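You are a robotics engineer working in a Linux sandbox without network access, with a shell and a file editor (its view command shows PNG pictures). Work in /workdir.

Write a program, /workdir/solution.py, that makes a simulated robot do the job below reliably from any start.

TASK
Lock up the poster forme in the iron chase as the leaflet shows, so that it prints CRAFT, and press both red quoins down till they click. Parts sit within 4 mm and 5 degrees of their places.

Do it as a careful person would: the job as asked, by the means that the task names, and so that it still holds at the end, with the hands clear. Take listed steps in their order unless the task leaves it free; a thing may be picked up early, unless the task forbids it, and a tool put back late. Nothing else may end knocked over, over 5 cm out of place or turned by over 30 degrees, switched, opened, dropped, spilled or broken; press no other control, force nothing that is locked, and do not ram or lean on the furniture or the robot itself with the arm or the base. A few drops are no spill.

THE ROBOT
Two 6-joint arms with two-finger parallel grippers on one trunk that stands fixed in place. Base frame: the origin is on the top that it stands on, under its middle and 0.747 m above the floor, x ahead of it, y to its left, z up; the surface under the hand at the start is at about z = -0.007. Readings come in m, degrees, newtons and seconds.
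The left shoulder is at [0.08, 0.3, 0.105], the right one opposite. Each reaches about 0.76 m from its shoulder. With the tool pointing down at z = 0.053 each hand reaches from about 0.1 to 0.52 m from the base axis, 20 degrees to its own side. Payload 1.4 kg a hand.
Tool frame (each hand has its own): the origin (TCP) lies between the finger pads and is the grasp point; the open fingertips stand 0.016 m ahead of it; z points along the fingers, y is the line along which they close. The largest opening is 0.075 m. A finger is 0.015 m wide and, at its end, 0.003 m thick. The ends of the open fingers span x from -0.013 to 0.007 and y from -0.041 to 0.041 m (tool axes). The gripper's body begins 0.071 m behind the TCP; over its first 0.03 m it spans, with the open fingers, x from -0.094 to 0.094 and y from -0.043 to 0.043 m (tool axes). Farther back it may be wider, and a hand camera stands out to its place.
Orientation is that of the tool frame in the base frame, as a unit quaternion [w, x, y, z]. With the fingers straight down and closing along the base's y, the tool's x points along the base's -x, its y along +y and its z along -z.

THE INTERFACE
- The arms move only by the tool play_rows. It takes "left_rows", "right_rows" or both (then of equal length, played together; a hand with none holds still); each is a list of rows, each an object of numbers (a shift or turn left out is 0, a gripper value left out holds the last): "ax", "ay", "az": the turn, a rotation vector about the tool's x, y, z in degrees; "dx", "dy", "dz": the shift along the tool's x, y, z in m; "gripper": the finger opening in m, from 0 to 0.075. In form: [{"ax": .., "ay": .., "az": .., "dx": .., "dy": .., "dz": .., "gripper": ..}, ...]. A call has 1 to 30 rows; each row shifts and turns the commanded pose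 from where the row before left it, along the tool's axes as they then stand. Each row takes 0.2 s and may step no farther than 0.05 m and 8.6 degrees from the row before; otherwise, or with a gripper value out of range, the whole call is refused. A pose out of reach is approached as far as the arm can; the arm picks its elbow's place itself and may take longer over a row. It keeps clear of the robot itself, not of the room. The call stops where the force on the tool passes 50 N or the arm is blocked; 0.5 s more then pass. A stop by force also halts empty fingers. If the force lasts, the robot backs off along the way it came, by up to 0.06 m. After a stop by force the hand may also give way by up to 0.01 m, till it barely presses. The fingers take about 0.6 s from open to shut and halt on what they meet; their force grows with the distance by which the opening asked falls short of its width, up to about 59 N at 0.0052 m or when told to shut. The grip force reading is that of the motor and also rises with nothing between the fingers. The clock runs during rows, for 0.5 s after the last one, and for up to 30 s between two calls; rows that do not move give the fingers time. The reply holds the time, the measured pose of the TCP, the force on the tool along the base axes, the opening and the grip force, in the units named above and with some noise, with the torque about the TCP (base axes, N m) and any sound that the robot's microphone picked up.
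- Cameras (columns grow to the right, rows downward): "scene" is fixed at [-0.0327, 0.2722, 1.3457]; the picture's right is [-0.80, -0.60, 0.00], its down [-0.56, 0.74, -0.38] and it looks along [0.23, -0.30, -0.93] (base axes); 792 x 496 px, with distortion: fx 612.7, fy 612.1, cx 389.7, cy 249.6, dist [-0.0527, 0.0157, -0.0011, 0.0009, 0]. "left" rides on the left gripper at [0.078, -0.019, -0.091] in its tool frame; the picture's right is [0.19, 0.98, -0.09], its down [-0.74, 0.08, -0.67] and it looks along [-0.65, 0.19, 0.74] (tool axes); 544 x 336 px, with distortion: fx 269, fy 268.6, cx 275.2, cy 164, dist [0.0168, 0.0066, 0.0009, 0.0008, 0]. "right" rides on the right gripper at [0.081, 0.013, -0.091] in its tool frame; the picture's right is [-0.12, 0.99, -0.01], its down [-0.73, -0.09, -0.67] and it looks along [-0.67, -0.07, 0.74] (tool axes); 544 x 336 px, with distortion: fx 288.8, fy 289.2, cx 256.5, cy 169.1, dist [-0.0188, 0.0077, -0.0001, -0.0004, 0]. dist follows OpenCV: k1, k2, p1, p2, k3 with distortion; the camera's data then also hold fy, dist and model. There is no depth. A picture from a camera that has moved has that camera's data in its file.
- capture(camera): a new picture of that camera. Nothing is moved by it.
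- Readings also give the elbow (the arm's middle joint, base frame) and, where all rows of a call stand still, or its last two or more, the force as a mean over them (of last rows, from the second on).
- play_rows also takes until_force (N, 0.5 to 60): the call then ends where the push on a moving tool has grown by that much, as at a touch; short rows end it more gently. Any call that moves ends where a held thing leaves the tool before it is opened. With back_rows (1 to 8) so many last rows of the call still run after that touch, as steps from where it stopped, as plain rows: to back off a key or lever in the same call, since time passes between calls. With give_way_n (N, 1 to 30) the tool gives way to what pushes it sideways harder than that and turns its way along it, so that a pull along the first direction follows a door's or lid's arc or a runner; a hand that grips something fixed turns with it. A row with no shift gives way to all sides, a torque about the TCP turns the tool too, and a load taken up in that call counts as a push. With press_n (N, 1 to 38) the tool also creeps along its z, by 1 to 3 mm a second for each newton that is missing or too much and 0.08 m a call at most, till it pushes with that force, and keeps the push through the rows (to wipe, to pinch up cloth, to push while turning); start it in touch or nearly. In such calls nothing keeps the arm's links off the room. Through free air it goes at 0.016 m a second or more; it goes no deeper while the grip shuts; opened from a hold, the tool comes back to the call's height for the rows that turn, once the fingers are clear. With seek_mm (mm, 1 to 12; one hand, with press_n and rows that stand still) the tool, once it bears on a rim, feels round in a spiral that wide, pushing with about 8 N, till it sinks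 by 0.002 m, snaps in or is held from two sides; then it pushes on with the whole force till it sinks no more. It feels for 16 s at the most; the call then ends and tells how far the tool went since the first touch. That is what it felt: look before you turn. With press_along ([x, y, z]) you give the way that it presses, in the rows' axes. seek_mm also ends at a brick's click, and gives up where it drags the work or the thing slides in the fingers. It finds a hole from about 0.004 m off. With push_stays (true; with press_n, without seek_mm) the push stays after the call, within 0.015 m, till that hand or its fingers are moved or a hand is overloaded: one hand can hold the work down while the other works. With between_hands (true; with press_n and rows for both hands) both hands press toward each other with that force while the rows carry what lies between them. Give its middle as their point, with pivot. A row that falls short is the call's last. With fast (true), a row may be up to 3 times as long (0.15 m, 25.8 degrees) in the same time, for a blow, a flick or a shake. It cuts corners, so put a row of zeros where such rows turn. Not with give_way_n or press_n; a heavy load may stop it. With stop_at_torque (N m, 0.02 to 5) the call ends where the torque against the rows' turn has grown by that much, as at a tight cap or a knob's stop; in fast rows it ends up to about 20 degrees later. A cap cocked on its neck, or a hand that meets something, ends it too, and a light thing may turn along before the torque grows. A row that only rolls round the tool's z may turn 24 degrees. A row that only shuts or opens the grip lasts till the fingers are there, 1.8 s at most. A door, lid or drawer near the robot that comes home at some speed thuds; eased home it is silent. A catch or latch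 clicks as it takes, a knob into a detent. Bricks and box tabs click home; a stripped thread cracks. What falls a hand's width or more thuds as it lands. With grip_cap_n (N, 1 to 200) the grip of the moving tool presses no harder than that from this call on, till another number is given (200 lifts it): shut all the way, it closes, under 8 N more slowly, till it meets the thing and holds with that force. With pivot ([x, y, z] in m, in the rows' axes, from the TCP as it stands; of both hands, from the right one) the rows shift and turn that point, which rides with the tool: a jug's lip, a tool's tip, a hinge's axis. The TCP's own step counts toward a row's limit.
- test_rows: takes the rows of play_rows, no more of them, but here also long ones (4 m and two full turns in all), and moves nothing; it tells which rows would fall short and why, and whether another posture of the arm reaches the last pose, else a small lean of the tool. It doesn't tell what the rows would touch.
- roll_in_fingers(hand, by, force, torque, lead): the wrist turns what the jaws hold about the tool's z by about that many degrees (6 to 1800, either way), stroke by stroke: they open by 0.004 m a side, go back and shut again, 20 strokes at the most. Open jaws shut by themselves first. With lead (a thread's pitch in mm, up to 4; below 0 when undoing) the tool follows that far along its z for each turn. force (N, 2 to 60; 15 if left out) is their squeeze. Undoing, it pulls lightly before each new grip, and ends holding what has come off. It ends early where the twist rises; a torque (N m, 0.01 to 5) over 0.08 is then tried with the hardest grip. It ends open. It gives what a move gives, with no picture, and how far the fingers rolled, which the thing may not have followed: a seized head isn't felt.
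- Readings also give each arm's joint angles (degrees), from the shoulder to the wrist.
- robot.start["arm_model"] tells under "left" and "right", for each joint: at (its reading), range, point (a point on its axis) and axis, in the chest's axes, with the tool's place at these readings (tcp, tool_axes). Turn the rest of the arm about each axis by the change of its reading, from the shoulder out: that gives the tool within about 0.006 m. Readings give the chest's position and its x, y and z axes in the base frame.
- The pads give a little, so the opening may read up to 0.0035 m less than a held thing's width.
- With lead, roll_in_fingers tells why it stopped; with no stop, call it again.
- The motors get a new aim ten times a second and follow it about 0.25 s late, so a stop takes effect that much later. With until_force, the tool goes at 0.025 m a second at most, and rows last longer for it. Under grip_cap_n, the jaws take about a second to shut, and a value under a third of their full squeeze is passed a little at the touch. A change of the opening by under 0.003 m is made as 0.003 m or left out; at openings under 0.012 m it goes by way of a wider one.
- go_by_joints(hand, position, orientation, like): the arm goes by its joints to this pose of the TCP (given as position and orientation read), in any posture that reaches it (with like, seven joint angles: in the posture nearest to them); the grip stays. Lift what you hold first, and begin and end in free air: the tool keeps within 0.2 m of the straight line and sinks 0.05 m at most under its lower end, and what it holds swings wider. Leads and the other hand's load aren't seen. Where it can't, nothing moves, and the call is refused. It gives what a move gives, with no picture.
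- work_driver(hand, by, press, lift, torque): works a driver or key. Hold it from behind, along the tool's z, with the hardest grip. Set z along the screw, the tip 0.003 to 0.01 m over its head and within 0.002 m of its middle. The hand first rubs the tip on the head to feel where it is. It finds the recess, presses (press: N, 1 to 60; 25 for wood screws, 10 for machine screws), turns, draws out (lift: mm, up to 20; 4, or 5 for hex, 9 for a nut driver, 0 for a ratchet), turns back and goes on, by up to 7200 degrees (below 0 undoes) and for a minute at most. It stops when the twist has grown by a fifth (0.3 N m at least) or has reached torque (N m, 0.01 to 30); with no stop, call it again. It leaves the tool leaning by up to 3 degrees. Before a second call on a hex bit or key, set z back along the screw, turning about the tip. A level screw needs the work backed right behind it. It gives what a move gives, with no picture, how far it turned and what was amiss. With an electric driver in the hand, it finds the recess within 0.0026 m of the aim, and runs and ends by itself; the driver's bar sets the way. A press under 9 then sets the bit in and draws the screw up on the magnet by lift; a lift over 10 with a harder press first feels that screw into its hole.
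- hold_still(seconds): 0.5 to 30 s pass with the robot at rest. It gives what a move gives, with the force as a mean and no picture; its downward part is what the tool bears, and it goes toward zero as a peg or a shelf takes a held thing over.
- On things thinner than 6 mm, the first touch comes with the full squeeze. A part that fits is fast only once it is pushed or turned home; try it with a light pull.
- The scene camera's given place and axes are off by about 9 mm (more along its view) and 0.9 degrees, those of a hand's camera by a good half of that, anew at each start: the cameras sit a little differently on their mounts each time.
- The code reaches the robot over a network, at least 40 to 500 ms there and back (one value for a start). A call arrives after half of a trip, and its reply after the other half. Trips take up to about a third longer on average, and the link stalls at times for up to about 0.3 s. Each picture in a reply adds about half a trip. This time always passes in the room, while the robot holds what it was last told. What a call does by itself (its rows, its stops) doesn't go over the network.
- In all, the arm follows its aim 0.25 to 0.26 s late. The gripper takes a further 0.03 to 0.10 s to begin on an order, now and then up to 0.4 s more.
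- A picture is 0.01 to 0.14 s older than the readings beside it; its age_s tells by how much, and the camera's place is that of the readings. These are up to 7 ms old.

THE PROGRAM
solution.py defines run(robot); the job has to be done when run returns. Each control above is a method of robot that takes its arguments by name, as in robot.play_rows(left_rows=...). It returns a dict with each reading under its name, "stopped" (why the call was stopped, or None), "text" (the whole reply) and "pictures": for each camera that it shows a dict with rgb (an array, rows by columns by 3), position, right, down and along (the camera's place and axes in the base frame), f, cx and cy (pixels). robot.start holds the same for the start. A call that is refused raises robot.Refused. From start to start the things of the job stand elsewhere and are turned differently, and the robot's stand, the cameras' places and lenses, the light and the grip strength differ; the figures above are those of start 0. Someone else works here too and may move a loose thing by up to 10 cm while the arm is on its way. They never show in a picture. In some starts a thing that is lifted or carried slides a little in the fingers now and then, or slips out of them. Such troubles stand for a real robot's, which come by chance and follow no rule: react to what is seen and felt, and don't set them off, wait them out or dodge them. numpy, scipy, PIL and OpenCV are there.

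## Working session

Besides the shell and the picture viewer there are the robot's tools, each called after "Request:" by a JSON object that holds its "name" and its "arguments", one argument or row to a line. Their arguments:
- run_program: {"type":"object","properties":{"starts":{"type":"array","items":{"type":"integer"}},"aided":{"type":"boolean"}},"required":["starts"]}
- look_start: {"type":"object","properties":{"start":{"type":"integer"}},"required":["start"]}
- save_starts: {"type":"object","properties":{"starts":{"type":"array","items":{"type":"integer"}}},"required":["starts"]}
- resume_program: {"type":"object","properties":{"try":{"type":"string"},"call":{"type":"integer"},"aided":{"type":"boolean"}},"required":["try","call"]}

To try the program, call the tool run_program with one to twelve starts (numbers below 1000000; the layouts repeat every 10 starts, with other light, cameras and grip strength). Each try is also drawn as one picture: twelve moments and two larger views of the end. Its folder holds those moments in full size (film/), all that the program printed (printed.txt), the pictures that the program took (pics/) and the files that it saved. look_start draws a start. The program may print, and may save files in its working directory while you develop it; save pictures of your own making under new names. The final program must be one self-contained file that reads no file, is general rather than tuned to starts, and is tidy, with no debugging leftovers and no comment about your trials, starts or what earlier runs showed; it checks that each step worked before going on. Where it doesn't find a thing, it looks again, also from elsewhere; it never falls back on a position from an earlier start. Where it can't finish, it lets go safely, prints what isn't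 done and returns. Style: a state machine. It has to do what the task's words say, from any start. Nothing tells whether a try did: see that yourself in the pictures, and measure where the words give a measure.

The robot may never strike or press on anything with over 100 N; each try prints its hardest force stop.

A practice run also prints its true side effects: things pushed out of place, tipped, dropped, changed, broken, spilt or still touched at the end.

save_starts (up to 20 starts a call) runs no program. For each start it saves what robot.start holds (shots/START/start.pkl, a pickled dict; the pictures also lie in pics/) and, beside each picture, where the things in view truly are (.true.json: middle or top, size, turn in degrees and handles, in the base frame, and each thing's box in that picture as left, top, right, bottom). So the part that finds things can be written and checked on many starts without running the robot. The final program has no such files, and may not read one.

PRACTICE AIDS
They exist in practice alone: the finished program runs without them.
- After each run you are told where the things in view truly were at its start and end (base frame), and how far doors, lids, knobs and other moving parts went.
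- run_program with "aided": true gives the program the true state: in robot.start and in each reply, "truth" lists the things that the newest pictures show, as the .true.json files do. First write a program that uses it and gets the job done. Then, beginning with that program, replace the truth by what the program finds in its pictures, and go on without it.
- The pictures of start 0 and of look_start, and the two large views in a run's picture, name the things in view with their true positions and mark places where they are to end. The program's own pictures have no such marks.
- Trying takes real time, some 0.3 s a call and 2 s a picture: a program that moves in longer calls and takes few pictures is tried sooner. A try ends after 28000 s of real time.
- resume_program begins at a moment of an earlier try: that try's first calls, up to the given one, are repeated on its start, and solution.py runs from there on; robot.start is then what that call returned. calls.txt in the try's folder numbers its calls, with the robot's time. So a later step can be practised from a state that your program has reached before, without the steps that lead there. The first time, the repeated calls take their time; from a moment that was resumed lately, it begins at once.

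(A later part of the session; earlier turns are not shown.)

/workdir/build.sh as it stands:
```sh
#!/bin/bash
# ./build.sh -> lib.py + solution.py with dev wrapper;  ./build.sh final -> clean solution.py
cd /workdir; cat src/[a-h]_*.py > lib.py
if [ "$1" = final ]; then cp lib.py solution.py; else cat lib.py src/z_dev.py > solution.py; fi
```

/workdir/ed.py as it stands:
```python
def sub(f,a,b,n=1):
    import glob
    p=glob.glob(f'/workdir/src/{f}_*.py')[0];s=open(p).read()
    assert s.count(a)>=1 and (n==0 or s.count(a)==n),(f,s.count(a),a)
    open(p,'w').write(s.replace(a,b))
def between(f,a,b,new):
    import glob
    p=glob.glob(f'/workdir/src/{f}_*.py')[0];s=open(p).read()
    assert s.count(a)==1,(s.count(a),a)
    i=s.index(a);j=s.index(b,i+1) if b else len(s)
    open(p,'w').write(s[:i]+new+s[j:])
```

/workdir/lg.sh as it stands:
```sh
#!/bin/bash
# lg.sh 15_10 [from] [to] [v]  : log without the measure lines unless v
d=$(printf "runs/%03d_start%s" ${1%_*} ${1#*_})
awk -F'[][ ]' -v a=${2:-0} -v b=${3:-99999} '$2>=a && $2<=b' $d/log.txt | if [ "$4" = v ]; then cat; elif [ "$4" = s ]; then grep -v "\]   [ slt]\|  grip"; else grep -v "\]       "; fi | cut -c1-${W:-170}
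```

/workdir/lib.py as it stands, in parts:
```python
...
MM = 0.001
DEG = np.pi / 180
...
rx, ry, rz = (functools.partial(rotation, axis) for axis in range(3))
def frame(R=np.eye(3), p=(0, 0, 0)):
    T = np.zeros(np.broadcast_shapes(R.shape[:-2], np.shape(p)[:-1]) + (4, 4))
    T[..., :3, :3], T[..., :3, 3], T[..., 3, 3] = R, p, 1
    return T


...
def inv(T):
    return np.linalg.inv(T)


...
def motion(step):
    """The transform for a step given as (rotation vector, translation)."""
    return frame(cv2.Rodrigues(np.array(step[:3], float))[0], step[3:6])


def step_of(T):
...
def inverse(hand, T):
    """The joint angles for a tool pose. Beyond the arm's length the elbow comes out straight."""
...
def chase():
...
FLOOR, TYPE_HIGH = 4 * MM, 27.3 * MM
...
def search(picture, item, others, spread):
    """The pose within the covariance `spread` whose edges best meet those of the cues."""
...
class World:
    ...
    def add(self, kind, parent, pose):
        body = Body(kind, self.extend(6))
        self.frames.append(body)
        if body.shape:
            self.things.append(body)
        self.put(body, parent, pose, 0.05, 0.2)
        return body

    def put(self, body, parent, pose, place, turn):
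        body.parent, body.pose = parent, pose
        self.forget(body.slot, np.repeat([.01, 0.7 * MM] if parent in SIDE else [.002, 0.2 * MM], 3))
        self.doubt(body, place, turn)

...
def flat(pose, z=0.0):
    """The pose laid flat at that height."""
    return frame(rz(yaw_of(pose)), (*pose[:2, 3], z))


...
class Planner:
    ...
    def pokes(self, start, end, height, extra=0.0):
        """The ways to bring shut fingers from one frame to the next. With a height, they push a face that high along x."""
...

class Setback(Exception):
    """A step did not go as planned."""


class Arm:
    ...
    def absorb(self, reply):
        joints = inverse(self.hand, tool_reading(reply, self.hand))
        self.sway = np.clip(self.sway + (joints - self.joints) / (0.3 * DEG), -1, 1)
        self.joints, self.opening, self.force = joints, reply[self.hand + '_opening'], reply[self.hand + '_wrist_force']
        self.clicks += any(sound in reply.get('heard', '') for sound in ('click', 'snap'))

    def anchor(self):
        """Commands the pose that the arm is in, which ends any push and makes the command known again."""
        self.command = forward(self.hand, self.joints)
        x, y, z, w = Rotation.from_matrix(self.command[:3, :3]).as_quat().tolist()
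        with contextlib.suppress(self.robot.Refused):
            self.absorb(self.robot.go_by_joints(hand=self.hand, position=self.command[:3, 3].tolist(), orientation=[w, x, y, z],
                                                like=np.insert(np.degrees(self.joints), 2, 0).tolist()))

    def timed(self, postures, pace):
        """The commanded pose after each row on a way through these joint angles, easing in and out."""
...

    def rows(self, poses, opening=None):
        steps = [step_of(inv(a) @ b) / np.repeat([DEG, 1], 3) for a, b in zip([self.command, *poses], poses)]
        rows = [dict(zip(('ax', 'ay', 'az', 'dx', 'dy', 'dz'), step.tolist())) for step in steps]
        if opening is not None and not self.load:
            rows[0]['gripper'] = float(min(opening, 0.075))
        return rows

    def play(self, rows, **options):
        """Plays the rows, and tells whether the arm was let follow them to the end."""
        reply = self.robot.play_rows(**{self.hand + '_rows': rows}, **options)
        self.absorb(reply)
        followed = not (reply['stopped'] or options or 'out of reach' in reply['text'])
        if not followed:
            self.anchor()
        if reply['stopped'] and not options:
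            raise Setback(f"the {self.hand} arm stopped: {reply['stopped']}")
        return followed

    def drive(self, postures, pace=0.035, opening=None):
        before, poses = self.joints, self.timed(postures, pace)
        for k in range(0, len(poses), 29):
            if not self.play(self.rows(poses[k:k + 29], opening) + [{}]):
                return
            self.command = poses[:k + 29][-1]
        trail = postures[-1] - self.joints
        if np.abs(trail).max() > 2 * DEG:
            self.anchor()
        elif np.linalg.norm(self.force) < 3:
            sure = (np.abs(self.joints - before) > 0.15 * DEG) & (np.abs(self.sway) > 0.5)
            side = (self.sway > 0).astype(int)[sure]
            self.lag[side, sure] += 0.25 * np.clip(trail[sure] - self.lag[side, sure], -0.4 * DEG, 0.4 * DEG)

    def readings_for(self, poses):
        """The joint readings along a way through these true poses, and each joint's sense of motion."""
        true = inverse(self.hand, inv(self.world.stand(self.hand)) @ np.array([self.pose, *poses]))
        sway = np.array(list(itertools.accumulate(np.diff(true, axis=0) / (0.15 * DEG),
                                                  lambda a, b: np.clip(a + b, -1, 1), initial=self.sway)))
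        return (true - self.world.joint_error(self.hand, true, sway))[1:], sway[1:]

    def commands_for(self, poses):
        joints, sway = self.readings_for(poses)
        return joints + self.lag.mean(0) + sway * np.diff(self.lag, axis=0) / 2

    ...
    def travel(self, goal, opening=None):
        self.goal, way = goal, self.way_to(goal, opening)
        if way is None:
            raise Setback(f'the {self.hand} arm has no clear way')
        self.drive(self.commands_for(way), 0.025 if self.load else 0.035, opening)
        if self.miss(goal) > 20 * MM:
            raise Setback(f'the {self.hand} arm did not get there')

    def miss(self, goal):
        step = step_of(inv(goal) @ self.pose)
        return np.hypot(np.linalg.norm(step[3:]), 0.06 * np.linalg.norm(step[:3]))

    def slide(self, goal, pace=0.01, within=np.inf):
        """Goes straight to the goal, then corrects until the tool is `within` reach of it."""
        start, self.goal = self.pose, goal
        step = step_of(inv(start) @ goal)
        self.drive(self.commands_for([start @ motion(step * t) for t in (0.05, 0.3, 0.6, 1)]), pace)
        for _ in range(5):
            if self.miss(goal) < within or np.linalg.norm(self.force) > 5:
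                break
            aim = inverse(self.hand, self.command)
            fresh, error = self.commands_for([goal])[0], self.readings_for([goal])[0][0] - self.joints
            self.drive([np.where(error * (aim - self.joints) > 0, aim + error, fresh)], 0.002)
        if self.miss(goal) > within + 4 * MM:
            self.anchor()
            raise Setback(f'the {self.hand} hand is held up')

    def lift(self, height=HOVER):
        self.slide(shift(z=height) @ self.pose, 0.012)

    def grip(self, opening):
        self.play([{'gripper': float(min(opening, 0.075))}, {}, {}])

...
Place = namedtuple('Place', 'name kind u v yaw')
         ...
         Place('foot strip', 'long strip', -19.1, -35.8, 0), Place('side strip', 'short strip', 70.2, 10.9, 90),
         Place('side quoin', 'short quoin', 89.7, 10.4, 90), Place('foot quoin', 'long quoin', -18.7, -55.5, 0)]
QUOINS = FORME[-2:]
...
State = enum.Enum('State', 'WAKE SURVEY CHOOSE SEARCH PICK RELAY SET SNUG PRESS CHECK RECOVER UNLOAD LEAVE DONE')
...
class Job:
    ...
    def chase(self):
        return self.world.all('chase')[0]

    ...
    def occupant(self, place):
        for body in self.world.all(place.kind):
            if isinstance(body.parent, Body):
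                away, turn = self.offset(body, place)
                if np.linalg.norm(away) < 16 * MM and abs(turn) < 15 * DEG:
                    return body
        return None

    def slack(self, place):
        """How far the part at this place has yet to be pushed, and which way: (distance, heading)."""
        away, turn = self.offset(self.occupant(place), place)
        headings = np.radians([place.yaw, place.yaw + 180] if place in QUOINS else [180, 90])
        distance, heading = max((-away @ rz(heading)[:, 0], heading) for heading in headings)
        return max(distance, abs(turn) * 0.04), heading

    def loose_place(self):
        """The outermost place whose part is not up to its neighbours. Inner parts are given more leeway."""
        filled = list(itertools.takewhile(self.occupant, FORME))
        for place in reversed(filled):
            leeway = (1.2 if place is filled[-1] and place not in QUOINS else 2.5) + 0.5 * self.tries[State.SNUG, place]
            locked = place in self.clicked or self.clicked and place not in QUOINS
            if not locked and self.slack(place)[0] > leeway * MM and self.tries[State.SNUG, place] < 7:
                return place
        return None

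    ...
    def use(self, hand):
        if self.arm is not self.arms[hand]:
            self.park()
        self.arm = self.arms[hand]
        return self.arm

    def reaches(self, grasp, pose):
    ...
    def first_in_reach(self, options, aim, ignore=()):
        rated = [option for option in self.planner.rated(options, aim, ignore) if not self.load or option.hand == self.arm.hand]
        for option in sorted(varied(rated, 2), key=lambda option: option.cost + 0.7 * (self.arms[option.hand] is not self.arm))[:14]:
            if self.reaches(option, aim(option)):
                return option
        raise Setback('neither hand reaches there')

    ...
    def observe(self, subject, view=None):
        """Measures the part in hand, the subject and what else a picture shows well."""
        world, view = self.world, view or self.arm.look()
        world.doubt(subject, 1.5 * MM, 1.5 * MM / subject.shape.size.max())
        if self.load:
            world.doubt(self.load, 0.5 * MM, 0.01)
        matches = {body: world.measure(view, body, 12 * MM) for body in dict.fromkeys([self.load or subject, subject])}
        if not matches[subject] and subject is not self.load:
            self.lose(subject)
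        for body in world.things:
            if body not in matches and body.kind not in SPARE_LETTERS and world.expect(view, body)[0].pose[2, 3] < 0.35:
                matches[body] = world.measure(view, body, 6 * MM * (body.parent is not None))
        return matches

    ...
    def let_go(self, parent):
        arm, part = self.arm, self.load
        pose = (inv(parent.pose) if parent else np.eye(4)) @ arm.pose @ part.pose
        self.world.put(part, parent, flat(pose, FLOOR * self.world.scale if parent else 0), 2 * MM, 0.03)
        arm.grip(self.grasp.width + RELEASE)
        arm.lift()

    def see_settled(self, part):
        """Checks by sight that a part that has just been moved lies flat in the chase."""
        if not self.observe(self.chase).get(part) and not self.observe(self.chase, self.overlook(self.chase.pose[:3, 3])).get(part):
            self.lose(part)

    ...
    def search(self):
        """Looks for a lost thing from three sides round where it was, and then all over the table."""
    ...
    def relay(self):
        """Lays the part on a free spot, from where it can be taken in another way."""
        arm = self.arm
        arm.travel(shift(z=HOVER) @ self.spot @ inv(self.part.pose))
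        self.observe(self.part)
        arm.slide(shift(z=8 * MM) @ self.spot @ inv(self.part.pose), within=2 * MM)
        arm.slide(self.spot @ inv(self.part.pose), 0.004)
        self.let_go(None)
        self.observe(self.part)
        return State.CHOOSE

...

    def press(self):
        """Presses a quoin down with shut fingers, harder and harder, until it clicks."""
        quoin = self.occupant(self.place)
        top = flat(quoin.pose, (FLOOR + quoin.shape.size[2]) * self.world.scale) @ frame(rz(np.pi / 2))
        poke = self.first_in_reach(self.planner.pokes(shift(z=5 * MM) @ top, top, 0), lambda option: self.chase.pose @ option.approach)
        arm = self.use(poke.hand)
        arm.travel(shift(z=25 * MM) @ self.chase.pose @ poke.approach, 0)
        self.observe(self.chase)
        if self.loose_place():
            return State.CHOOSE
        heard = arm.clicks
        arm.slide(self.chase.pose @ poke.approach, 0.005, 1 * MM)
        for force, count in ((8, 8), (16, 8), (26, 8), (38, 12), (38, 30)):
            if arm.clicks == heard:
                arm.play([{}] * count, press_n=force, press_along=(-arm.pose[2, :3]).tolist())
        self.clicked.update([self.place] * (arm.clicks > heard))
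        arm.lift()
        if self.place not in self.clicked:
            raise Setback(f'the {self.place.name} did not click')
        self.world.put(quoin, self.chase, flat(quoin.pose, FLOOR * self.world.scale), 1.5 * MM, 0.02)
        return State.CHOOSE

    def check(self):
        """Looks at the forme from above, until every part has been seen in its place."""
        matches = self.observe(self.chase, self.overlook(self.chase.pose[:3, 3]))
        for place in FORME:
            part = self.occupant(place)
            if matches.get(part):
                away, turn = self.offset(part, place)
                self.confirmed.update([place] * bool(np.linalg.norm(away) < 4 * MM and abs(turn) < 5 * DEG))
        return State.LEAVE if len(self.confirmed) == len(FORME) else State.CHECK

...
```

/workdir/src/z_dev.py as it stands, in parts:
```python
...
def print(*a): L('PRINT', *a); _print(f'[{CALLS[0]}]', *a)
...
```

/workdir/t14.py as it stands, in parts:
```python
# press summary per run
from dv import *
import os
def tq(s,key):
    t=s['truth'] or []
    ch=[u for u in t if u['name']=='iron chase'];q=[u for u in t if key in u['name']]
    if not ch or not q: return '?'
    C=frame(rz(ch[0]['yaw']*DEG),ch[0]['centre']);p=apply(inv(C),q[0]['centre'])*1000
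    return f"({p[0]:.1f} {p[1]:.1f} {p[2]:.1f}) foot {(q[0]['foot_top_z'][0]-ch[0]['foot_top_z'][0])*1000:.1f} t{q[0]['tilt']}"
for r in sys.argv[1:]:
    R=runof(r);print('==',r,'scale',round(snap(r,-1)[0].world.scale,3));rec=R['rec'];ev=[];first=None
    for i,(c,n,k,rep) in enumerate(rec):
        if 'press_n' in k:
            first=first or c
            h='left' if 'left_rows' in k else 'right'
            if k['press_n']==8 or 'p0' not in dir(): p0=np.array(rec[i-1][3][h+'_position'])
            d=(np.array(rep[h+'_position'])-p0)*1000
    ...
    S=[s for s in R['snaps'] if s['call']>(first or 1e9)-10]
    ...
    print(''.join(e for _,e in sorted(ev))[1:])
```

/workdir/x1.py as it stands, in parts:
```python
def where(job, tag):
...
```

```bash
cd /workdir && cat > ms.py <<'E'
import re,sys,glob,numpy as np,collections
R=collections.defaultdict(list)
for f in sum((glob.glob(f'runs/{int(a):03d}_*/log.txt') for a in sys.argv[1:]),[]):
    st=None;k=0
    for l in open(f):
        m=re.match(r'\[\d+ \d+s\] ([A-Z]+) ',l)
        if m and m[1]!='PRINT': st=m[1];k=0
        m=re.search(r'slide n=(\d+) miss ([\d.]+)/([\d.inf]+) \((\S+) (\S+) (\S+)\)',l)
        if m: k+=1;R[st,k,m[3]].append((int(m[1]),float(m[2])))
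for k in sorted(R):
    a=np.array(R[k])
    if len(a)>5: print(k,len(a),'n %.1f'%a[:,0].mean(),'miss p50/90/98/max',np.percentile(a[:,1],[50,90,98,100]).round(1))
E
python3 ms.py 20; cat body*.py 2>/dev/null | head -60; ls *.py
```

```text
('PICK', 1, '3.0') 114 n 1.2 miss p50/90/98/max [1.6 2.6 2.9 4.1]
('PICK', 2, '1.5') 113 n 2.2 miss p50/90/98/max [1.1 1.4 2.3 3.8]
('PICK', 3, 'inf') 113 n 1.0 miss p50/90/98/max [2.5 4.7 5.4 6.8]
('PRESS', 1, '1.0') 23 n 3.8 miss p50/90/98/max [0.8 1.1 2.2 2.9]
('PRESS', 2, 'inf') 23 n 1.0 miss p50/90/98/max [1.8 3.2 4.5 5.2]
('SET', 1, '2.0') 111 n 1.8 miss p50/90/98/max [1.2 1.9 2.  3.8]
('SET', 2, '1.0') 111 n 3.1 miss p50/90/98/max [0.8 1.  1.8 1.9]
('SET', 3, '2.0') 110 n 1.2 miss p50/90/98/max [1.1 1.9 1.9 2. ]
('SET', 4, '1.0') 90 n 3.0 miss p50/90/98/max [0.8 1.1 2.2 4.2]
('SET', 4, 'inf') 20 n 1.0 miss p50/90/98/max [1.3 3.6 4.1 4.2]
('SET', 5, 'inf') 90 n 1.0 miss p50/90/98/max [1.8 3.4 5.2 8. ]
('SNUG', 1, '1.5') 100 n 1.8 miss p50/90/98/max [1.  1.4 1.6 3.2]
('SNUG', 2, '1.5') 100 n 1.7 miss p50/90/98/max [1.  1.4 2.  2.5]
('SNUG', 3, '1.5') 100 n 2.3 miss p50/90/98/max [1.3 1.5 2.2 2.7]
('SNUG', 4, 'inf') 100 n 1.0 miss p50/90/98/max [1.5 3.3 4.4 6.1]
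('SNUG', 5, 'inf') 100 n 1.0 miss p50/90/98/max [1.6 2.8 5.5 7.7]
an.py
ch0.py
dv.py
ed.py
em.py
em2.py
em3.py
fg.py
fr.py
fr2.py
fr3.py
fr4.py
fr5.py
k0.py
lib.py
lt.py
mont.py
ms.py
rc.py
sh.py
solution.py
sv.py
t1.py
t10.py
t11.py
t12.py
t13.py
t14.py
t15.py
t16.py
t2.py
t3.py
t4.py
t5.py
t6.py
t7.py
t8.py
t9.py
x1.py
```

```bash
cd /workdir && cat x1.py; ./lg.sh 22_31 0 9999 | cut -c1-200 | head -70
```

```text
def where(job, tag):
    arm = job.arm; arm.look()
    print(tag, 'tip', mm((inv(job.chase.pose) @ arm.pose @ inv(TIP_TO_TOOL))[:3, 3]), arm.force, arm.clicks, status(job, [job.place]))
def go(job):
    arm = job.arm; job.observe(job.chase); goal = shift(z=-25*MM) @ arm.goal
    where(job, 'start'); job.snug(); where(job, 'snugged')
    arm = job.use(arm.hand); arm.travel(shift(z=25*MM) @ goal, 0.009); job.observe(job.chase)
    arm.slide(goal, 0.005, 1*MM); arm.slide(shift(z=-7*MM) @ goal, 0.003); where(job, 'touch')
    for f in (8, 16, 26, 38):
        arm.absorb(job.robot.play_rows(**{arm.hand+'_rows': [{}]*8}, press_n=f, press_along=(-arm.pose[2, :3]).tolist(), push_stays=True)); where(job, f'press {f}')
        if arm.clicks: break
    arm.anchor(); where(job, 'anchored'); arm.lift(); where(job, 'up')
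[566 0s]   look #0 right (284.9 -252.0 71.5) <12.8 0.4 117.8 57.7 89.1 -8.3>
[567 0s]   look #1 right (285.3 -251.8 71.6) <12.8 0.4 117.8 57.7 89.1 -8.3>
[567 0s] PRINT start tip (84.6 5.1 55.9) [-0.1, -0.2, 0.9] 0 side quoin (-0.5 -2.2 0.9)<0.0> true (-0.2 -1.5) 0 z4 t0
[567 0s] SNUG side quoin cpu 1
[570 984s]   travel right (255.4 -249.1 58.0) err (-0.9 -2.0 0.5)
[571 984s]   look #2 right (254.2 -251.2 58.4) <7.9 -26.6 140.9 52.9 98.8 97.6>
[572 986s]   slide n=1 miss 1.4/1.5 (-0.8 -1.1 -0.4) z (48.0) F [-0.1, 0.2, 0.2]
[574 989s]   slide n=2 miss 1.1/1.5 (-0.3 -0.0 -1.1) z (28.0) F [-0.5, 0.3, 1.0]
[576 992s]   slide n=2 miss 1.0/1.5 (0.7 0.2 0.7) z (28.0) F [0.0, 0.3, -1.6]
[577 994s]   slide n=1 miss 3.0/inf (-0.0 1.0 2.8) z (30.7) F [0.1, 0.5, 0.2]
[578 996s]   slide n=1 miss 1.1/inf (-0.9 -0.0 -0.2) z (78.5) F [-0.2, 0.2, 0.1]
[579 996s]   look #3 right (253.8 -249.0 78.2) <8.2 -27.6 137.0 57.5 98.2 96.5>
[579 996s]   => side quoin (-0.4 -0.8 0.4)<-0.6> true (-0.1 0.5) 0 z4 t0
[580 996s]   look #4 right (253.9 -249.0 78.4) <8.2 -27.6 137.0 57.5 98.2 96.5>
[580 996s] PRINT snugged tip (84.4 -24.5 63.3) [-0.2, 0.2, 0.1] 0 side quoin (-0.4 -0.8 0.4)<-0.6> true (-0.1 0.5) 0 z4 t0
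[582 1002s]   travel right (288.0 -252.9 70.9) err (-1.2 -0.6 1.1)
[583 1002s]   look #5 right (286.4 -253.7 71.5) <12.6 1.2 117.1 58.2 89.3 -8.7>
[586 1010s]   slide n=3 miss 0.7/1.0 (0.3 0.6 -0.3) z (45.9) F [0.0, -0.1, -0.8]
[587 1012s]   slide n=1 miss 2.1/inf (-0.8 0.4 1.9) z (38.9) F [0.6, 0.9, 3.3]
[588 1012s]   look #6 right (287.1 -252.4 40.8) <12.4 3.7 122.0 51.0 89.0 -8.7>
[588 1012s] PRINT touch tip (85.2 7.1 25.1) [0.6, 0.9, 3.3] 0 side quoin (-0.2 -0.6 0.2)<-0.5> true (-0.1 0.5) 0 z4 t0
[589 1015s]   ! play_rows None {'right_still pressing with': 8}
[589 1015s]   press 8 (296.9 -251.6 31.3) [0.2, 0.6, 9.6]
[590 1015s]   look #7 right (287.2 -252.4 40.4) <12.4 3.7 122.0 50.9 89.0 -8.7>
[590 1015s] PRINT press 8 tip (85.2 7.2 24.8) [0.2, 0.6, 9.6] 0 side quoin (-0.2 -0.6 0.2)<-0.5> true (-0.1 0.5) 0 z4 t0
[591 1017s]   ! play_rows None {'right_still pressing with': 16}
[591 1017s]   press 16 (296.6 -251.5 30.7) [-0.8, 0.0, 16.9]
[592 1017s]   look #8 right (287.0 -252.5 39.8) <12.5 3.7 122.1 50.8 89.1 -8.6>
[592 1017s] PRINT press 16 tip (85.4 6.9 24.2) [-0.8, 0.0, 16.9] 0 side quoin (-0.2 -0.6 0.2)<-0.5> true (-0.1 0.5) 0 z4 t0
[593 1020s]   ! play_rows None {'right_still pressing with': 26, 'heard': 'snap'}
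[593 1020s]   press 26 (296.3 -251.2 29.1) [-0.3, 1.7, 24.6]
[594 1020s]   look #9 right (286.7 -252.5 38.1) <12.6 3.6 122.6 50.2 89.1 -8.6>
[594 1020s] PRINT press 26 tip (85.3 6.7 22.4) [-0.3, 1.7, 24.6] 1 side quoin (-0.2 -0.6 0.2)<-0.5> true (-0.1 0.5) 0 z4 t0
[596 1021s]   look #10 right (287.4 -252.4 40.8) <12.6 3.3 122.2 50.7 89.1 -8.6>
[596 1021s] PRINT anchored tip (85.2 7.5 25.1) [1.7, 0.0, 3.6] 1 side quoin (-0.2 -0.6 0.2)<-0.5> true (-0.1 1.5) 0 z4 t0
[597 1024s]   slide n=1 miss 3.1/inf (-3.0 -0.3 0.7) z (85.8) F [-0.5, 0.2, -0.6]
[598 1024s]   look #11 right (284.4 -252.7 86.5) <12.5 -0.3 114.9 61.5 89.0 -8.7>
[598 1024s] PRINT up tip (85.5 4.5 70.8) [-0.5, 0.2, -0.6] 1 side quoin (-0.2 -0.6 0.2)<-0.5> true (-0.1 1.5) 0 z4 t0
[598 1024s] END head strip (0.0 0.1 -0.2)<-0.2> true (-0.7 0.0) 0 z4 t0; letter T (-0.1 0.4 0.0)<-0.6> true (-0.4 -0.2) 0 z4 t0; letter F (0.0 0.6 0.0)<-0.2> true (-0.8 0
```

```bash
cd /workdir && cp -r src src_020 && cat > e1.py <<'E'
from ed import *
between('f','    def rows(self, poses, opening=None):','    def readings_for(','''    def rows(self, poses, opening=None):
        """The rows that lead through these poses, each making up for the rounding of those before it."""
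        rows, command = [], self.command
        for pose in poses:
            step = np.rint(step_of(inv(command) @ pose) / ROW_RESOLUTION) * ROW_RESOLUTION
            rows.append(dict(zip(ROW_KEYS, (step / ROW_UNITS).tolist())))
            command = command @ motion(step)
        if opening is not None and not self.load:
            rows[0]['gripper'] = float(min(opening, WIDEST))
        return rows

    def send(self, rows, **options):
        reply = self.robot.play_rows(**{self.hand + '_rows': rows}, **options)
        self.absorb(reply)
        return reply

    def play(self, rows):
        """Plays the rows, and tells whether the arm was let follow them to the end."""
        reply = self.send(rows)
        for row in rows:
            self.command = self.command @ motion([row.get(key, 0) for key in ROW_KEYS] * ROW_UNITS)
        followed = not (reply['stopped'] or 'out of reach' in reply['text'])
        if not followed:
            self.anchor()
        if reply['stopped']:
            raise Setback(f"the {self.hand} arm stopped: {reply['stopped']}")
        return followed

    def drive(self, postures, pace=0.035, opening=None):
        """Commands these joint angles, learns how far the joints lag, and tells whether the arm moved freely."""
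        before, poses = self.joints, self.timed(postures, pace)
        for k in range(0, len(poses), 29):
            if not self.play(self.rows(poses[k:k + 29], opening) + [{}]):
                return False
        trail = postures[-1] - self.joints
        if np.abs(trail).max() > 1.7 * DEG or np.linalg.norm(self.force) > 6:
            self.anchor()
            return False
        if np.linalg.norm(self.force) < 3:
            sure = (np.abs(self.joints - before) > 0.15 * DEG) & (np.abs(self.sway) > 0.5)
            side = (self.sway > 0).astype(int)[sure]
            self.lag[side, sure] += 0.15 * np.clip(trail[sure] - self.lag[side, sure], -0.4 * DEG, 0.4 * DEG)
        return True

''')
between('f','        self.drive(self.commands_for([start @ motion(step * t)','    def lift(','''        checks = not self.drive(self.commands_for([start @ motion(step * t) for t in (0.05, 0.3, 0.6, 1)]), pace)
        for _ in range(6):
            if self.miss(goal) < within or checks > 1:
                break
            trail = inverse(self.hand, self.command) - self.joints
            fresh, error = self.commands_for([goal])[0], self.readings_for([goal])[0][0] - self.joints
            urged = np.clip(self.joints + trail + 0.8 * error, fresh - 0.4 * DEG, fresh + 0.4 * DEG)
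            checks += not self.drive([np.where(error * trail > 0, urged, fresh)], 0.002)
        if self.miss(goal) > within + 4 * MM:
            self.anchor()
            raise Setback(f'the {self.hand} hand is held up')

    def bear_down(self, forces):
        """Pushes down with one force after the other, and tells whether something clicked. Stops if the fingers skid."""
        heard, start = self.clicks, self.pose
        for force in forces:
            reply = self.send([{}] * 8, press_n=force, press_along=(-self.pose[2, :3]).tolist(), push_stays=True)
            if self.clicks > heard or reply['stopped'] or np.linalg.norm((self.pose - start)[:2, 3]) > 3.5 * MM:
                break
        self.anchor()
        return self.clicks > heard

    def touch_down(self):
        down = dict(zip(ROW_KEYS[3:], (-self.pose[2, :3] * self.pose[2, 3] / 30).tolist()))
        self.send([down] * 30, until_force=6)
        self.anchor()

''')
sub('f',"float(min(opening, 0.075))}","float(min(opening, WIDEST))}")
sub('f','class Setback(Exception):','''ROW_KEYS = ('ax', 'ay', 'az', 'dx', 'dy', 'dz')
ROW_UNITS, ROW_RESOLUTION = np.repeat([DEG, 1], 3), np.repeat([0.01 * DEG, 0.1 * MM], 3)
WIDEST = 0.075


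class Setback(Exception):''')
between('g','''        arm = self.arm
        if self.load:
            down = dict''','            self.let_go(None)\n        return State.LEAVE','''        if self.load:
            self.arm.touch_down()
''')
sub('g',"89.7, 10.4, 90), Place('foot quoin', 'long quoin', -18.7, -55.5, 0)","89.7, 10.9, 90), Place('foot quoin', 'long quoin', -19.1, -55.5, 0)")
between('g','    def press(self):','    def check(self):','''    def press(self):
        """Stands both fingertips on a quoin and presses it down, harder and harder, until it clicks."""
        quoin = self.occupant(self.place)

        def top(height):
            return self.chase.pose @ flat(quoin.pose, (FLOOR + quoin.shape.size[2]) * self.world.scale + height)

        across = frame(rz(np.pi / 2))
        options = [poke._replace(width=9 * MM, gape=9 * MM) for poke in self.planner.pokes(across, across, 0)]
        poke = self.first_in_reach(options, lambda option: top(5 * MM) @ option.hold)
        arm = self.use(poke.hand)
        arm.travel(top(30 * MM) @ poke.hold, poke.gape)
        self.observe(self.chase)
        if self.loose_place():
            return State.CHOOSE
        heard = arm.clicks
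        arm.slide(top(6 * MM) @ poke.hold, 0.005, 1 * MM)
        arm.slide(top(-2 * MM) @ poke.hold, 0.003)
        if arm.clicks > heard or arm.bear_down((10, 18, 26, 32, 38, 38)):
            self.clicked.add(self.place)
        self.world.put(quoin, self.chase, flat(quoin.pose, FLOOR * self.world.scale), 1.5 * MM, 0.02)
        arm.lift()
        if self.place not in self.clicked:
            self.tries[State.SNUG, self.place] = 0
            self.see_settled(quoin)
            raise Setback(f'the {self.place.name} did not click')
        return State.CHOOSE

''')
sub('g',"""            leeway = (1.2 if place is filled[-1] and place not in QUOINS else 2.5) + 0.5 * self.tries[State.SNUG, place]
            locked = place in self.clicked or self.clicked and place not in QUOINS
            if not locked and self.slack(place)[0] > leeway * MM and self.tries[State.SNUG, place] < 7:""",
"""            pushes = self.tries[State.SNUG, place]
            leeway = 1.3 + 0.15 * pushes if place in QUOINS else (1.2 if place is filled[-1] else 2.5) + 0.5 * pushes
            locked = place in self.clicked or self.clicked and place not in QUOINS
            if not locked and self.slack(place)[0] > leeway * MM and pushes < 7:""")
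E
python3 e1.py && ./build.sh && python3 -c "import lib"
```

```text
(no output)
```

Request:
{"name": "run_program", "arguments": {
  "starts": [31,33,35,36,37,38],
  "aided": true
}}

```text
start 31: the program ran to its end; ended at 970 s after 573 calls; force stops 0; side effects: none; picture: runs/024_start31/film.png
truly, at the start (base frame, m): iron chase middle [0.287, -0.169, -0.002], turned -89.0 degrees; wooden t letter middle [0.243, 0.064, 0.001], turned 113.0 degrees; wooden f letter middle [0.094, -0.105, 0.001], turned -145.0 degrees; wooden a letter middle [0.126, 0.041, 0.001], turned 82.0 degrees; wooden r letter middle [0.116, 0.17, 0.001], turned 23.0 degrees; wooden c letter middle [0.379, 0.021, 0.001], turned 177.0 degrees; wooden arrow block middle [0.327, -0.317, 0.001], turned 179.0 degrees; long furniture strip middle [0.127, -0.58, -0.002], turned 19.0 degrees; long furniture strip middle [0.285, -0.407, -0.002], turned 7.0 degrees; short furniture strip middle [0.318, -0.476, -0.002], turned 0.0 degrees; long wedge quoin middle [0.169, -0.364, 0.001], turned 82.0 degrees; short wedge quoin middle [0.046, 0.089, 0.001], turned 31.0 degrees; wooden k letter middle [0.413, 0.161, 0.001], turned -120.0 degrees; wooden e letter middle [0.32, 0.128, 0.002], turned -102.0 degrees; poster forme leaflet middle [0.576, -0.119, 0.123], turned -86.0 degrees; developer tank middle [0.352, -0.71, 0.055], turned -4.0 degrees
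truly, at the end (base frame, m): iron chase middle [0.288, -0.169, -0.002], turned -89.0 degrees; wooden t letter middle [0.309, -0.086, 0.005], turned -89.0 degrees; wooden f letter middle [0.309, -0.113, 0.005], turned -89.0 degrees; wooden a letter middle [0.31, -0.145, 0.005], turned -89.0 degrees; wooden r letter middle [0.311, -0.18, 0.005], turned -89.0 degrees; wooden c letter middle [0.312, -0.212, 0.005], turned -89.0 degrees; wooden arrow block middle [0.273, -0.151, 0.005], turned -89.0 degrees; long furniture strip middle [0.253, -0.151, 0.002], turned 91.0 degrees; long furniture strip middle [0.343, -0.149, 0.002], turned 91.0 degrees; short furniture strip middle [0.3, -0.237, 0.002], turned 1.0 degrees; long wedge quoin middle [0.233, -0.152, 0.005], turned 91.0 degrees; short wedge quoin middle [0.3, -0.256, 0.005], turned -88.0 degrees; wooden e letter middle [0.32, 0.128, 0.002], turned -102.0 degrees; wooden k letter middle [0.413, 0.161, 0.001], turned -120.0 degrees; developer tank middle [0.352, -0.71, 0.055], turned -4.0 degrees; cardboard core middle [0.018, -0.739, 0.135], turned 144.0 degrees
[398] SET: the right arm stopped: stopped in row 27 (right hand): the held thing left the tool; the commanded pose is now the measured one
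[398] RECOVER: the long strip is not where it was
[571] The forme is locked up.
calls 573 looks 123 t 970 cpu 96 scale 0.962 clicked 2

start 33: the program ran to its end; ended at 958 s after 576 calls; force stops 0; side effects: none; picture: runs/024_start33/film.png
truly, at the start (base frame, m): iron chase middle [0.292, 0.066, -0.001], turned -81.0 degrees; wooden t letter middle [0.156, 0.286, 0.003], turned 36.0 degrees; wooden f letter middle [0.312, 0.245, 0.003], turned -47.0 degrees; wooden a letter middle [0.189, 0.454, 0.003], turned 9.0 degrees; wooden r letter middle [0.323, 0.315, 0.003], turned -85.0 degrees; wooden c letter middle [0.078, 0.158, 0.003], turned -165.0 degrees; wooden arrow block middle [0.376, -0.067, 0.003], turned 5.0 degrees; long furniture strip middle [0.389, -0.148, -0.001], turned 8.0 degrees; long furniture strip middle [0.198, -0.177, -0.001], turned -13.0 degrees; short furniture strip middle [0.466, -0.281, -0.001], turned 35.0 degrees; long wedge quoin middle [0.457, 0.163, 0.002], turned -103.0 degrees; short wedge quoin middle [0.219, 0.299, 0.002], turned 0.0 degrees; cardboard core middle [0.528, -0.419, 0.137], turned -123.0 degrees; wooden k letter middle [0.44, 0.431, 0.003], turned -108.0 degrees; wooden e letter middle [0.285, 0.411, 0.018], turned -122.0 degrees; poster forme leaflet middle [0.618, 0.136, 0.124], turned -96.0 degrees
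truly, at the end (base frame, m): iron chase middle [0.292, 0.067, -0.001], turned -81.0 degrees; wooden t letter middle [0.301, 0.15, 0.006], turned -81.0 degrees; wooden f letter middle [0.305, 0.124, 0.006], turned -81.0 degrees; wooden a letter middle [0.31, 0.093, 0.006], turned -81.0 degrees; wooden r letter middle [0.316, 0.059, 0.006], turned -81.0 degrees; wooden c letter middle [0.321, 0.028, 0.006], turned -81.0 degrees; wooden arrow block middle [0.275, 0.082, 0.006], turned -81.0 degrees; long furniture strip middle [0.255, 0.079, 0.003], turned 99.0 degrees; long furniture strip middle [0.343, 0.093, 0.003], turned 99.0 degrees; short furniture strip middle [0.313, 0.002, 0.003], turned 9.0 degrees; long wedge quoin middle [0.237, 0.076, 0.006], turned -81.0 degrees; short wedge quoin middle [0.316, -0.016, 0.006], turned -81.0 degrees; wooden e letter middle [0.285, 0.411, 0.018], turned -122.0 degrees; tub middle [0.271, 0.601, 0.056], turned -173.0 degrees; cardboard core middle [0.528, -0.419, 0.137], turned -123.0 degrees; wooden k letter middle [0.44, 0.431, 0.003], turned -108.0 degrees
[503] SET: the long quoin has shifted in the fingers
[573] The forme is locked up.
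calls 576 looks 127 t 958 cpu 115 scale 0.947 clicked 2

start 35: the program ran to its end; ended at 1081 s after 557 calls; force stops 0; side effects: none; picture: runs/024_start35/film.png
truly, at the start (base frame, m): iron chase middle [0.292, -0.171, 0.001], turned -93.0 degrees; wooden t letter middle [0.52, -0.033, 0.005], turned -86.0 degrees; wooden f letter middle [0.369, 0.055, 0.005], turned 30.0 degrees; wooden a letter middle [0.199, 0.158, 0.005], turned 86.0 degrees; wooden r letter middle [0.296, 0.237, 0.005], turned -166.0 degrees; wooden c letter middle [0.189, 0.046, 0.005], turned -31.0 degrees; wooden arrow block middle [0.345, -0.363, 0.005], turned 8.0 degrees; long furniture strip middle [0.141, -0.179, 0.001], turned 82.0 degrees; long furniture strip middle [0.326, -0.501, 0.001], turned -121.0 degrees; short furniture strip middle [0.105, -0.52, 0.001], turned -75.0 degrees; long wedge quoin middle [0.419, -0.193, 0.004], turned -94.0 degrees; short wedge quoin middle [0.434, -0.037, 0.004], turned -174.0 degrees; poster forme leaflet middle [0.567, -0.31, 0.126], turned -95.0 degrees; wooden e letter middle [0.334, 0.117, 0.006], turned -58.0 degrees; wooden k letter middle [0.468, 0.099, 0.005], turned -144.0 degrees; developer tank middle [0.677, 0.073, 0.058], turned 129.0 degrees
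truly, at the end (base frame, m): iron chase middle [0.294, -0.169, 0.001], turned -94.0 degrees; wooden t letter middle [0.324, -0.081, 0.009], turned -94.0 degrees; wooden f letter middle [0.323, -0.111, 0.009], turned -94.0 degrees; wooden a letter middle [0.32, -0.145, 0.009], turned -94.0 degrees; wooden r letter middle [0.318, -0.183, 0.009], turned -94.0 degrees; wooden c letter middle [0.316, -0.218, 0.009], turned -94.0 degrees; wooden arrow block middle [0.28, -0.148, 0.009], turned -94.0 degrees; long furniture strip middle [0.257, -0.147, 0.006], turned 86.0 degrees; long furniture strip middle [0.356, -0.153, 0.006], turned 86.0 degrees; short furniture strip middle [0.301, -0.243, 0.006], turned -3.0 degrees; long wedge quoin middle [0.237, -0.146, 0.009], turned -94.0 degrees; short wedge quoin middle [0.299, -0.263, 0.009], turned 87.0 degrees; poster forme leaflet middle [0.567, -0.31, 0.126], turned -95.0 degrees; wooden e letter middle [0.334, 0.117, 0.006], turned -58.0 degrees
[554] The forme is locked up.
calls 557 looks 123 t 1081 cpu 95 scale 1.037 clicked 2

start 36: the program ran to its end; ended at 872 s after 537 calls; force stops 0; side effects: none; picture: runs/024_start36/film.png
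truly, at the start (base frame, m): iron chase middle [0.304, -0.168, -0.002], turned -81.0 degrees; wooden t letter middle [0.167, 0.001, 0.002], turned 108.0 degrees; wooden f letter middle [0.181, -0.248, 0.002], turned -140.0 degrees; wooden a letter middle [0.309, 0.213, 0.002], turned 146.0 degrees; wooden r letter middle [0.103, 0.097, 0.002], turned 76.0 degrees; wooden c letter middle [0.466, 0.121, 0.002], turned 36.0 degrees; wooden arrow block middle [0.218, -0.41, 0.002], turned -155.0 degrees; long furniture strip middle [0.335, -0.502, -0.002], turned 6.0 degrees; long furniture strip middle [0.259, -0.462, -0.002], turned 12.0 degrees; short furniture strip middle [0.347, -0.608, -0.002], turned -139.0 degrees; long wedge quoin middle [0.094, -0.143, 0.001], turned 72.0 degrees; short wedge quoin middle [0.201, 0.069, 0.001], turned -71.0 degrees; wooden k letter middle [0.392, 0.101, 0.002], turned -53.0 degrees; wooden e letter middle [0.246, 0.153, 0.002], turned -61.0 degrees
truly, at the end (base frame, m): iron chase middle [0.307, -0.166, -0.002], turned -80.0 degrees; wooden t letter middle [0.316, -0.079, 0.006], turned -80.0 degrees; wooden f letter middle [0.321, -0.107, 0.006], turned -80.0 degrees; wooden a letter middle [0.326, -0.138, 0.006], turned -80.0 degrees; wooden r letter middle [0.332, -0.173, 0.006], turned -80.0 degrees; wooden c letter middle [0.337, -0.205, 0.006], turned -80.0 degrees; wooden arrow block middle [0.29, -0.15, 0.006], turned -80.0 degrees; long furniture strip middle [0.36, -0.138, 0.002], turned -80.0 degrees; long furniture strip middle [0.269, -0.153, 0.002], turned 100.0 degrees; short furniture strip middle [0.329, -0.232, 0.002], turned -170.0 degrees; long wedge quoin middle [0.25, -0.157, 0.006], turned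 100.0 degrees; short wedge quoin middle [0.332, -0.25, 0.006], turned -80.0 degrees; poster forme leaflet middle [0.557, -0.274, 0.123], turned -92.0 degrees; wooden k letter middle [0.392, 0.101, 0.002], turned -53.0 degrees
[535] The forme is locked up.
calls 537 looks 121 t 872 cpu 98 scale 0.971 clicked 2

start 37: the program ran to its end; ended at 937 s after 534 calls; force stops 0; side effects: none; picture: runs/024_start37/film.png
truly, at the start (base frame, m): iron chase middle [0.326, 0.219, 0.003], turned -97.0 degrees; wooden t letter middle [0.163, 0.467, 0.007], turned -104.0 degrees; wooden f letter middle [0.336, 0.432, 0.007], turned -177.0 degrees; wooden a letter middle [0.162, 0.241, 0.007], turned 20.0 degrees; wooden r letter middle [0.192, 0.371, 0.007], turned -161.0 degrees; wooden c letter middle [0.377, 0.619, 0.007], turned -109.0 degrees; wooden arrow block middle [0.305, 0.074, 0.007], turned -8.0 degrees; long furniture strip middle [0.264, -0.008, 0.003], turned 17.0 degrees; long furniture strip middle [0.463, 0.333, 0.003], turned -68.0 degrees; short furniture strip middle [0.366, -0.184, 0.003], turned 146.0 degrees; long wedge quoin middle [0.38, -0.066, 0.006], turned -62.0 degrees; short wedge quoin middle [0.19, 0.135, 0.006], turned 59.0 degrees; tub middle [0.566, -0.279, 0.06], turned -160.0 degrees; wooden k letter middle [0.463, 0.491, 0.015], turned 115.0 degrees; poster forme leaflet middle [0.612, 0.166, 0.128], turned -96.0 degrees; wooden e letter middle [0.308, 0.515, 0.006], turned -50.0 degrees
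truly, at the end (base frame, m): iron chase middle [0.326, 0.22, 0.003], turned -97.0 degrees; wooden t letter middle [0.359, 0.298, 0.011], turned -97.0 degrees; wooden f letter middle [0.356, 0.271, 0.011], turned -97.0 degrees; wooden a letter middle [0.352, 0.24, 0.011], turned -97.0 degrees; wooden r letter middle [0.347, 0.205, 0.011], turned -97.0 degrees; wooden c letter middle [0.343, 0.174, 0.011], turned -97.0 degrees; wooden arrow block middle [0.315, 0.24, 0.011], turned -97.0 degrees; long furniture strip middle [0.383, 0.231, 0.007], turned -97.0 degrees; long furniture strip middle [0.294, 0.242, 0.007], turned 83.0 degrees; short furniture strip middle [0.328, 0.152, 0.007], turned 173.0 degrees; long wedge quoin middle [0.275, 0.244, 0.01], turned 82.0 degrees; short wedge quoin middle [0.325, 0.133, 0.01], turned -97.0 degrees; wooden e letter middle [0.308, 0.515, 0.006], turned -50.0 degrees; wooden k letter middle [0.463, 0.491, 0.015], turned 115.0 degrees; cardboard core middle [0.31, 0.74, 0.141], turned -172.0 degrees; tub middle [0.566, -0.279, 0.06], turned -160.0 degrees
[466] PICK: the long quoin is not where it was
[532] The forme is locked up.
calls 534 looks 121 t 937 cpu 97 scale 0.952 clicked 2

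start 38: the program ran to its end; ended at 984 s after 551 calls; force stops 0; side effects: none; picture: runs/024_start38/film.png
truly, at the start (base frame, m): 
truly, at the end (base frame, m): 
[549] The forme is locked up.
calls 551 looks 122 t 984 cpu 98 scale 0.998 clicked 2
```

```bash
cd /workdir && export OMP_NUM_THREADS=1 OPENBLAS_NUM_THREADS=1 && cp -r src src_024; python3 ms.py 24; python3 t14.py 24_31 24_33 24_35 24_36 24_37 2>&1 | cut -c1-200 | head -30; ./lg.sh 24_31 392 425 | cut -c1-200
```

```text
('PICK', 1, '3.0') 70 n 1.1 miss p50/90/98/max [1.4 2.4 2.8 3. ]
('PICK', 2, '1.5') 70 n 1.9 miss p50/90/98/max [1.  1.5 1.5 2.5]
('PICK', 3, 'inf') 70 n 1.0 miss p50/90/98/max [2.3 4.3 6.  7.8]
('PRESS', 1, '1.0') 12 n 2.1 miss p50/90/98/max [0.7 0.8 0.9 0.9]
('PRESS', 2, 'inf') 12 n 1.1 miss p50/90/98/max [3.2 3.8 4.  4.1]
('PRESS', 3, 'inf') 12 n 1.0 miss p50/90/98/max [1.  1.2 1.7 1.8]
('SET', 1, '2.0') 67 n 1.4 miss p50/90/98/max [1.1 1.7 2.  2. ]
('SET', 2, '1.0') 66 n 3.0 miss p50/90/98/max [0.7 0.9 1.1 1.6]
('SET', 3, '2.0') 66 n 1.1 miss p50/90/98/max [1.  1.7 1.9 1.9]
('SET', 4, '1.0') 54 n 2.9 miss p50/90/98/max [0.9 1.1 1.4 3.7]
('SET', 4, 'inf') 12 n 1.0 miss p50/90/98/max [0.9 1.5 1.7 1.7]
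('SET', 5, 'inf') 54 n 1.0 miss p50/90/98/max [1.4 3.3 4.3 4.8]
('SNUG', 1, '1.5') 60 n 1.6 miss p50/90/98/max [1.  1.4 1.6 2.7]
('SNUG', 2, '1.5') 60 n 1.4 miss p50/90/98/max [0.9 1.4 1.5 4. ]
('SNUG', 3, '1.5') 60 n 1.9 miss p50/90/98/max [1.2 1.5 1.6 1.7]
('SNUG', 4, 'inf') 60 n 1.0 miss p50/90/98/max [1.2 2.7 4.  7.8]
('SNUG', 5, 'inf') 60 n 1.0 miss p50/90/98/max [1.2 2.8 3.4 5.1]
== 24_31 scale 0.962
 S (87.2 10.5 8.0) foot 6.0 t0 L (-18.0 -54.7 8.0) foot 5.0 t0
 S (87.2 10.5 8.0) foot 6.0 t0 L (-18.0 -54.7 8.0) foot 5.0 t0  10:10N(0,0,-1)  18:17N(-0,0,-2)  26:24N(-0,0,-4)snap
 S (87.2 10.5 7.0) foot 4.0 t0 L (-18.0 -54.7 8.0) foot 5.0 t0  10:10N(-70,109,4)  18:17N(-70,110,2)snap
 S (87.2 10.5 7.0) foot 4.0 t0 L (-18.0 -54.7 7.0) foot 4.0 t0
== 24_33 scale 0.947
 S (84.7 10.9 8.0) foot 5.0 t0 L (-17.5 -52.9 8.0) foot 5.0 t0  10:9N(18,230,4)  18:14N(18,230,2)snap
 S (85.7 10.7 7.0) foot 4.0 t0 L (-16.5 -53.1 8.0) foot 5.0 t0  10:10N(-58,317,5)  18:16N(-59,317,3)snap
 S (85.7 10.7 7.0) foot 4.0 t0 L (-17.5 -52.9 7.0) foot 4.0 t0
== 24_35 scale 1.037
 S (93.4 11.5 9.0) foot 6.0 t0 L (-19.0 -58.5 9.0) foot 6.0 t0
 S (93.4 11.5 9.0) foot 6.0 t0 L (-19.0 -58.5 9.0) foot 6.0 t0  10:11N(-1,-13,3)  18:17N(-1,-13,3)  26:24N(-2,-14,2)snap
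 S (93.4 11.5 8.0) foot 4.0 t0 L (-19.0 -58.5 9.0) foot 6.0 t0  10:12N(-55,107,6)  18:18N(-55,107,5)snap
 S (93.4 11.5 8.0) foot 4.0 t0 L (-19.0 -58.5 8.0) foot 4.0 t0
== 24_36 scale 0.971
 S (87.1 10.0 9.0) foot 5.0 t0 L (-19.6 -53.4 9.0) foot 5.0 t0
 S (87.1 10.0 9.0) foot 5.0 t0 L (-19.6 -53.4 9.0) foot 5.0 t0  10:11N(30,0,-1)  18:18N(30,0,-2)snap
 S (87.1 10.0 8.0) foot 4.0 t0 L (-19.6 -53.4 9.0) foot 5.0 t0  10:11N(-50,93,-3)snap
 S (87.1 10.0 8.0) foot 4.0 t0 L (-18.8 -54.6 8.0) foot 4.0 t0
== 24_37 scale 0.952
 S (86.5 9.6 8.0) foot 5.0 t0 L (-17.6 -53.5 8.0) foot 5.0 t0  10:11N(22,383,5)  18:17N(22,382,4)  26:24N(21,382,2)snap
 S (86.5 9.6 7.0) foot 4.0 t0 L (-17.6 -53.5 8.0) foot 5.0 t0  10:10N(-25,494,2)  18:19N(-25,495,1)  26:26N(-27,495,-2)snap
 S (86.5 9.6 7.0) foot 4.0 t0 L (-17.6 -53.5 7.0) foot 3.0 t0
[392 684s]   look #89 right (107.0 -574.3 43.2) <-83.7 7.5 116.1 51.2 97.8 78.3>
[393 686s]   slide n=1 miss 0.6/1.5 (-0.5 -0.1 0.2) z (21.7) F [0.3, 0.0, 0.4]
[394 688s]   grip (0.0 15.7)
[395 690s]   slide n=1 miss 2.5/inf (-0.1 1.0 -2.2) z (66.4) F [0.5, 0.3, -1.1]
[395 690s] SET foot strip cpu 79
[397 696s]   ! play_rows stopped in row 27 (right hand): the held thing left the tool; the commanded pose is now the measured one {'stopped in row 27 (right hand)': 'the 
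[398 697s] PRINT SET: the right arm stopped: stopped in row 27 (right hand): the held thing left the tool; the commanded pose is now the measured one
[398 697s] RECOVER foot strip cpu 79
[398 697s] PRINT RECOVER: the long strip is not where it was
[398 697s] RECOVER foot strip cpu 79
[398 697s] SEARCH foot strip cpu 79
[401 703s]   travel right (256.3 -349.8 167.1) err (-0.3 1.1 1.4)
[402 703s]   look #90 right (256.0 -349.1 168.6) <-56.0 -28.3 130.0 72.2 53.6 95.0>
[402 703s]   => scale 0.9623 [('chase', '(273.5 -167.6)'), ('short quoin', '(37.6 94.0)'), ('short strip', '(297.9 -473.2)'), ('long quoin', '(152.4 -358.8)'), ('E', '(31
[404 703s] PICK foot strip cpu 82
[404 703s]   grasp right w 16.4 cost 1.2 tilt 8 at (279.5 -341.2 0.1) 
[406 713s]   travel right (280.2 -342.2 67.3) err (0.4 -0.3 0.5)
[407 713s]   look #91 right (280.5 -342.7 67.4) <-14.8 10.4 110.3 64.3 86.8 6.5>
[408 715s]   slide n=1 miss 0.9/3.0 (0.5 0.4 -0.6) z (41.5) F [-0.2, -0.3, 0.2]
[409 715s]   look #92 right (280.2 -341.9 41.0) <-14.7 11.6 115.1 58.0 87.2 6.9>
[411 720s]   slide n=2 miss 0.5/1.5 (0.4 -0.1 -0.2) z (21.5) F [-0.4, 0.5, -0.2]
[412 721s]   grip (0.0 15.7)
[413 723s]   slide n=1 miss 2.3/inf (-0.1 0.0 -2.3) z (66.4) F [0.4, 0.1, -1.3]
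[413 723s] SET foot strip cpu 82
[415 728s]   travel right (227.9 -155.7 71.1) err (0.2 -0.7 0.7)
[416 728s]   look #93 right (228.4 -157.4 71.8) <23.1 -18.4 135.0 57.0 81.9 112.4>
[417 731s]   slide n=1 miss 1.5/2.0 (-1.4 -0.3 -0.4) z (53.5) F [-0.2, 0.1, 0.7]
[418 731s]   look #94 right (225.3 -156.2 53.0) <23.8 -18.0 139.3 52.0 81.8 113.5>
[422 737s]   slide n=4 miss 0.3/1.0 (-0.2 -0.1 -0.1) z (51.1) F [-0.5, 0.4, -0.4]
[423 740s]   slide n=1 miss 0.8/2.0 (-0.6 -0.3 0.4) z (27.8) F [-0.1, -0.3, -1.3]
[424 740s]   look #95 right (225.8 -156.6 28.0) <23.5 -15.5 143.8 44.9 81.9 113.3>
```

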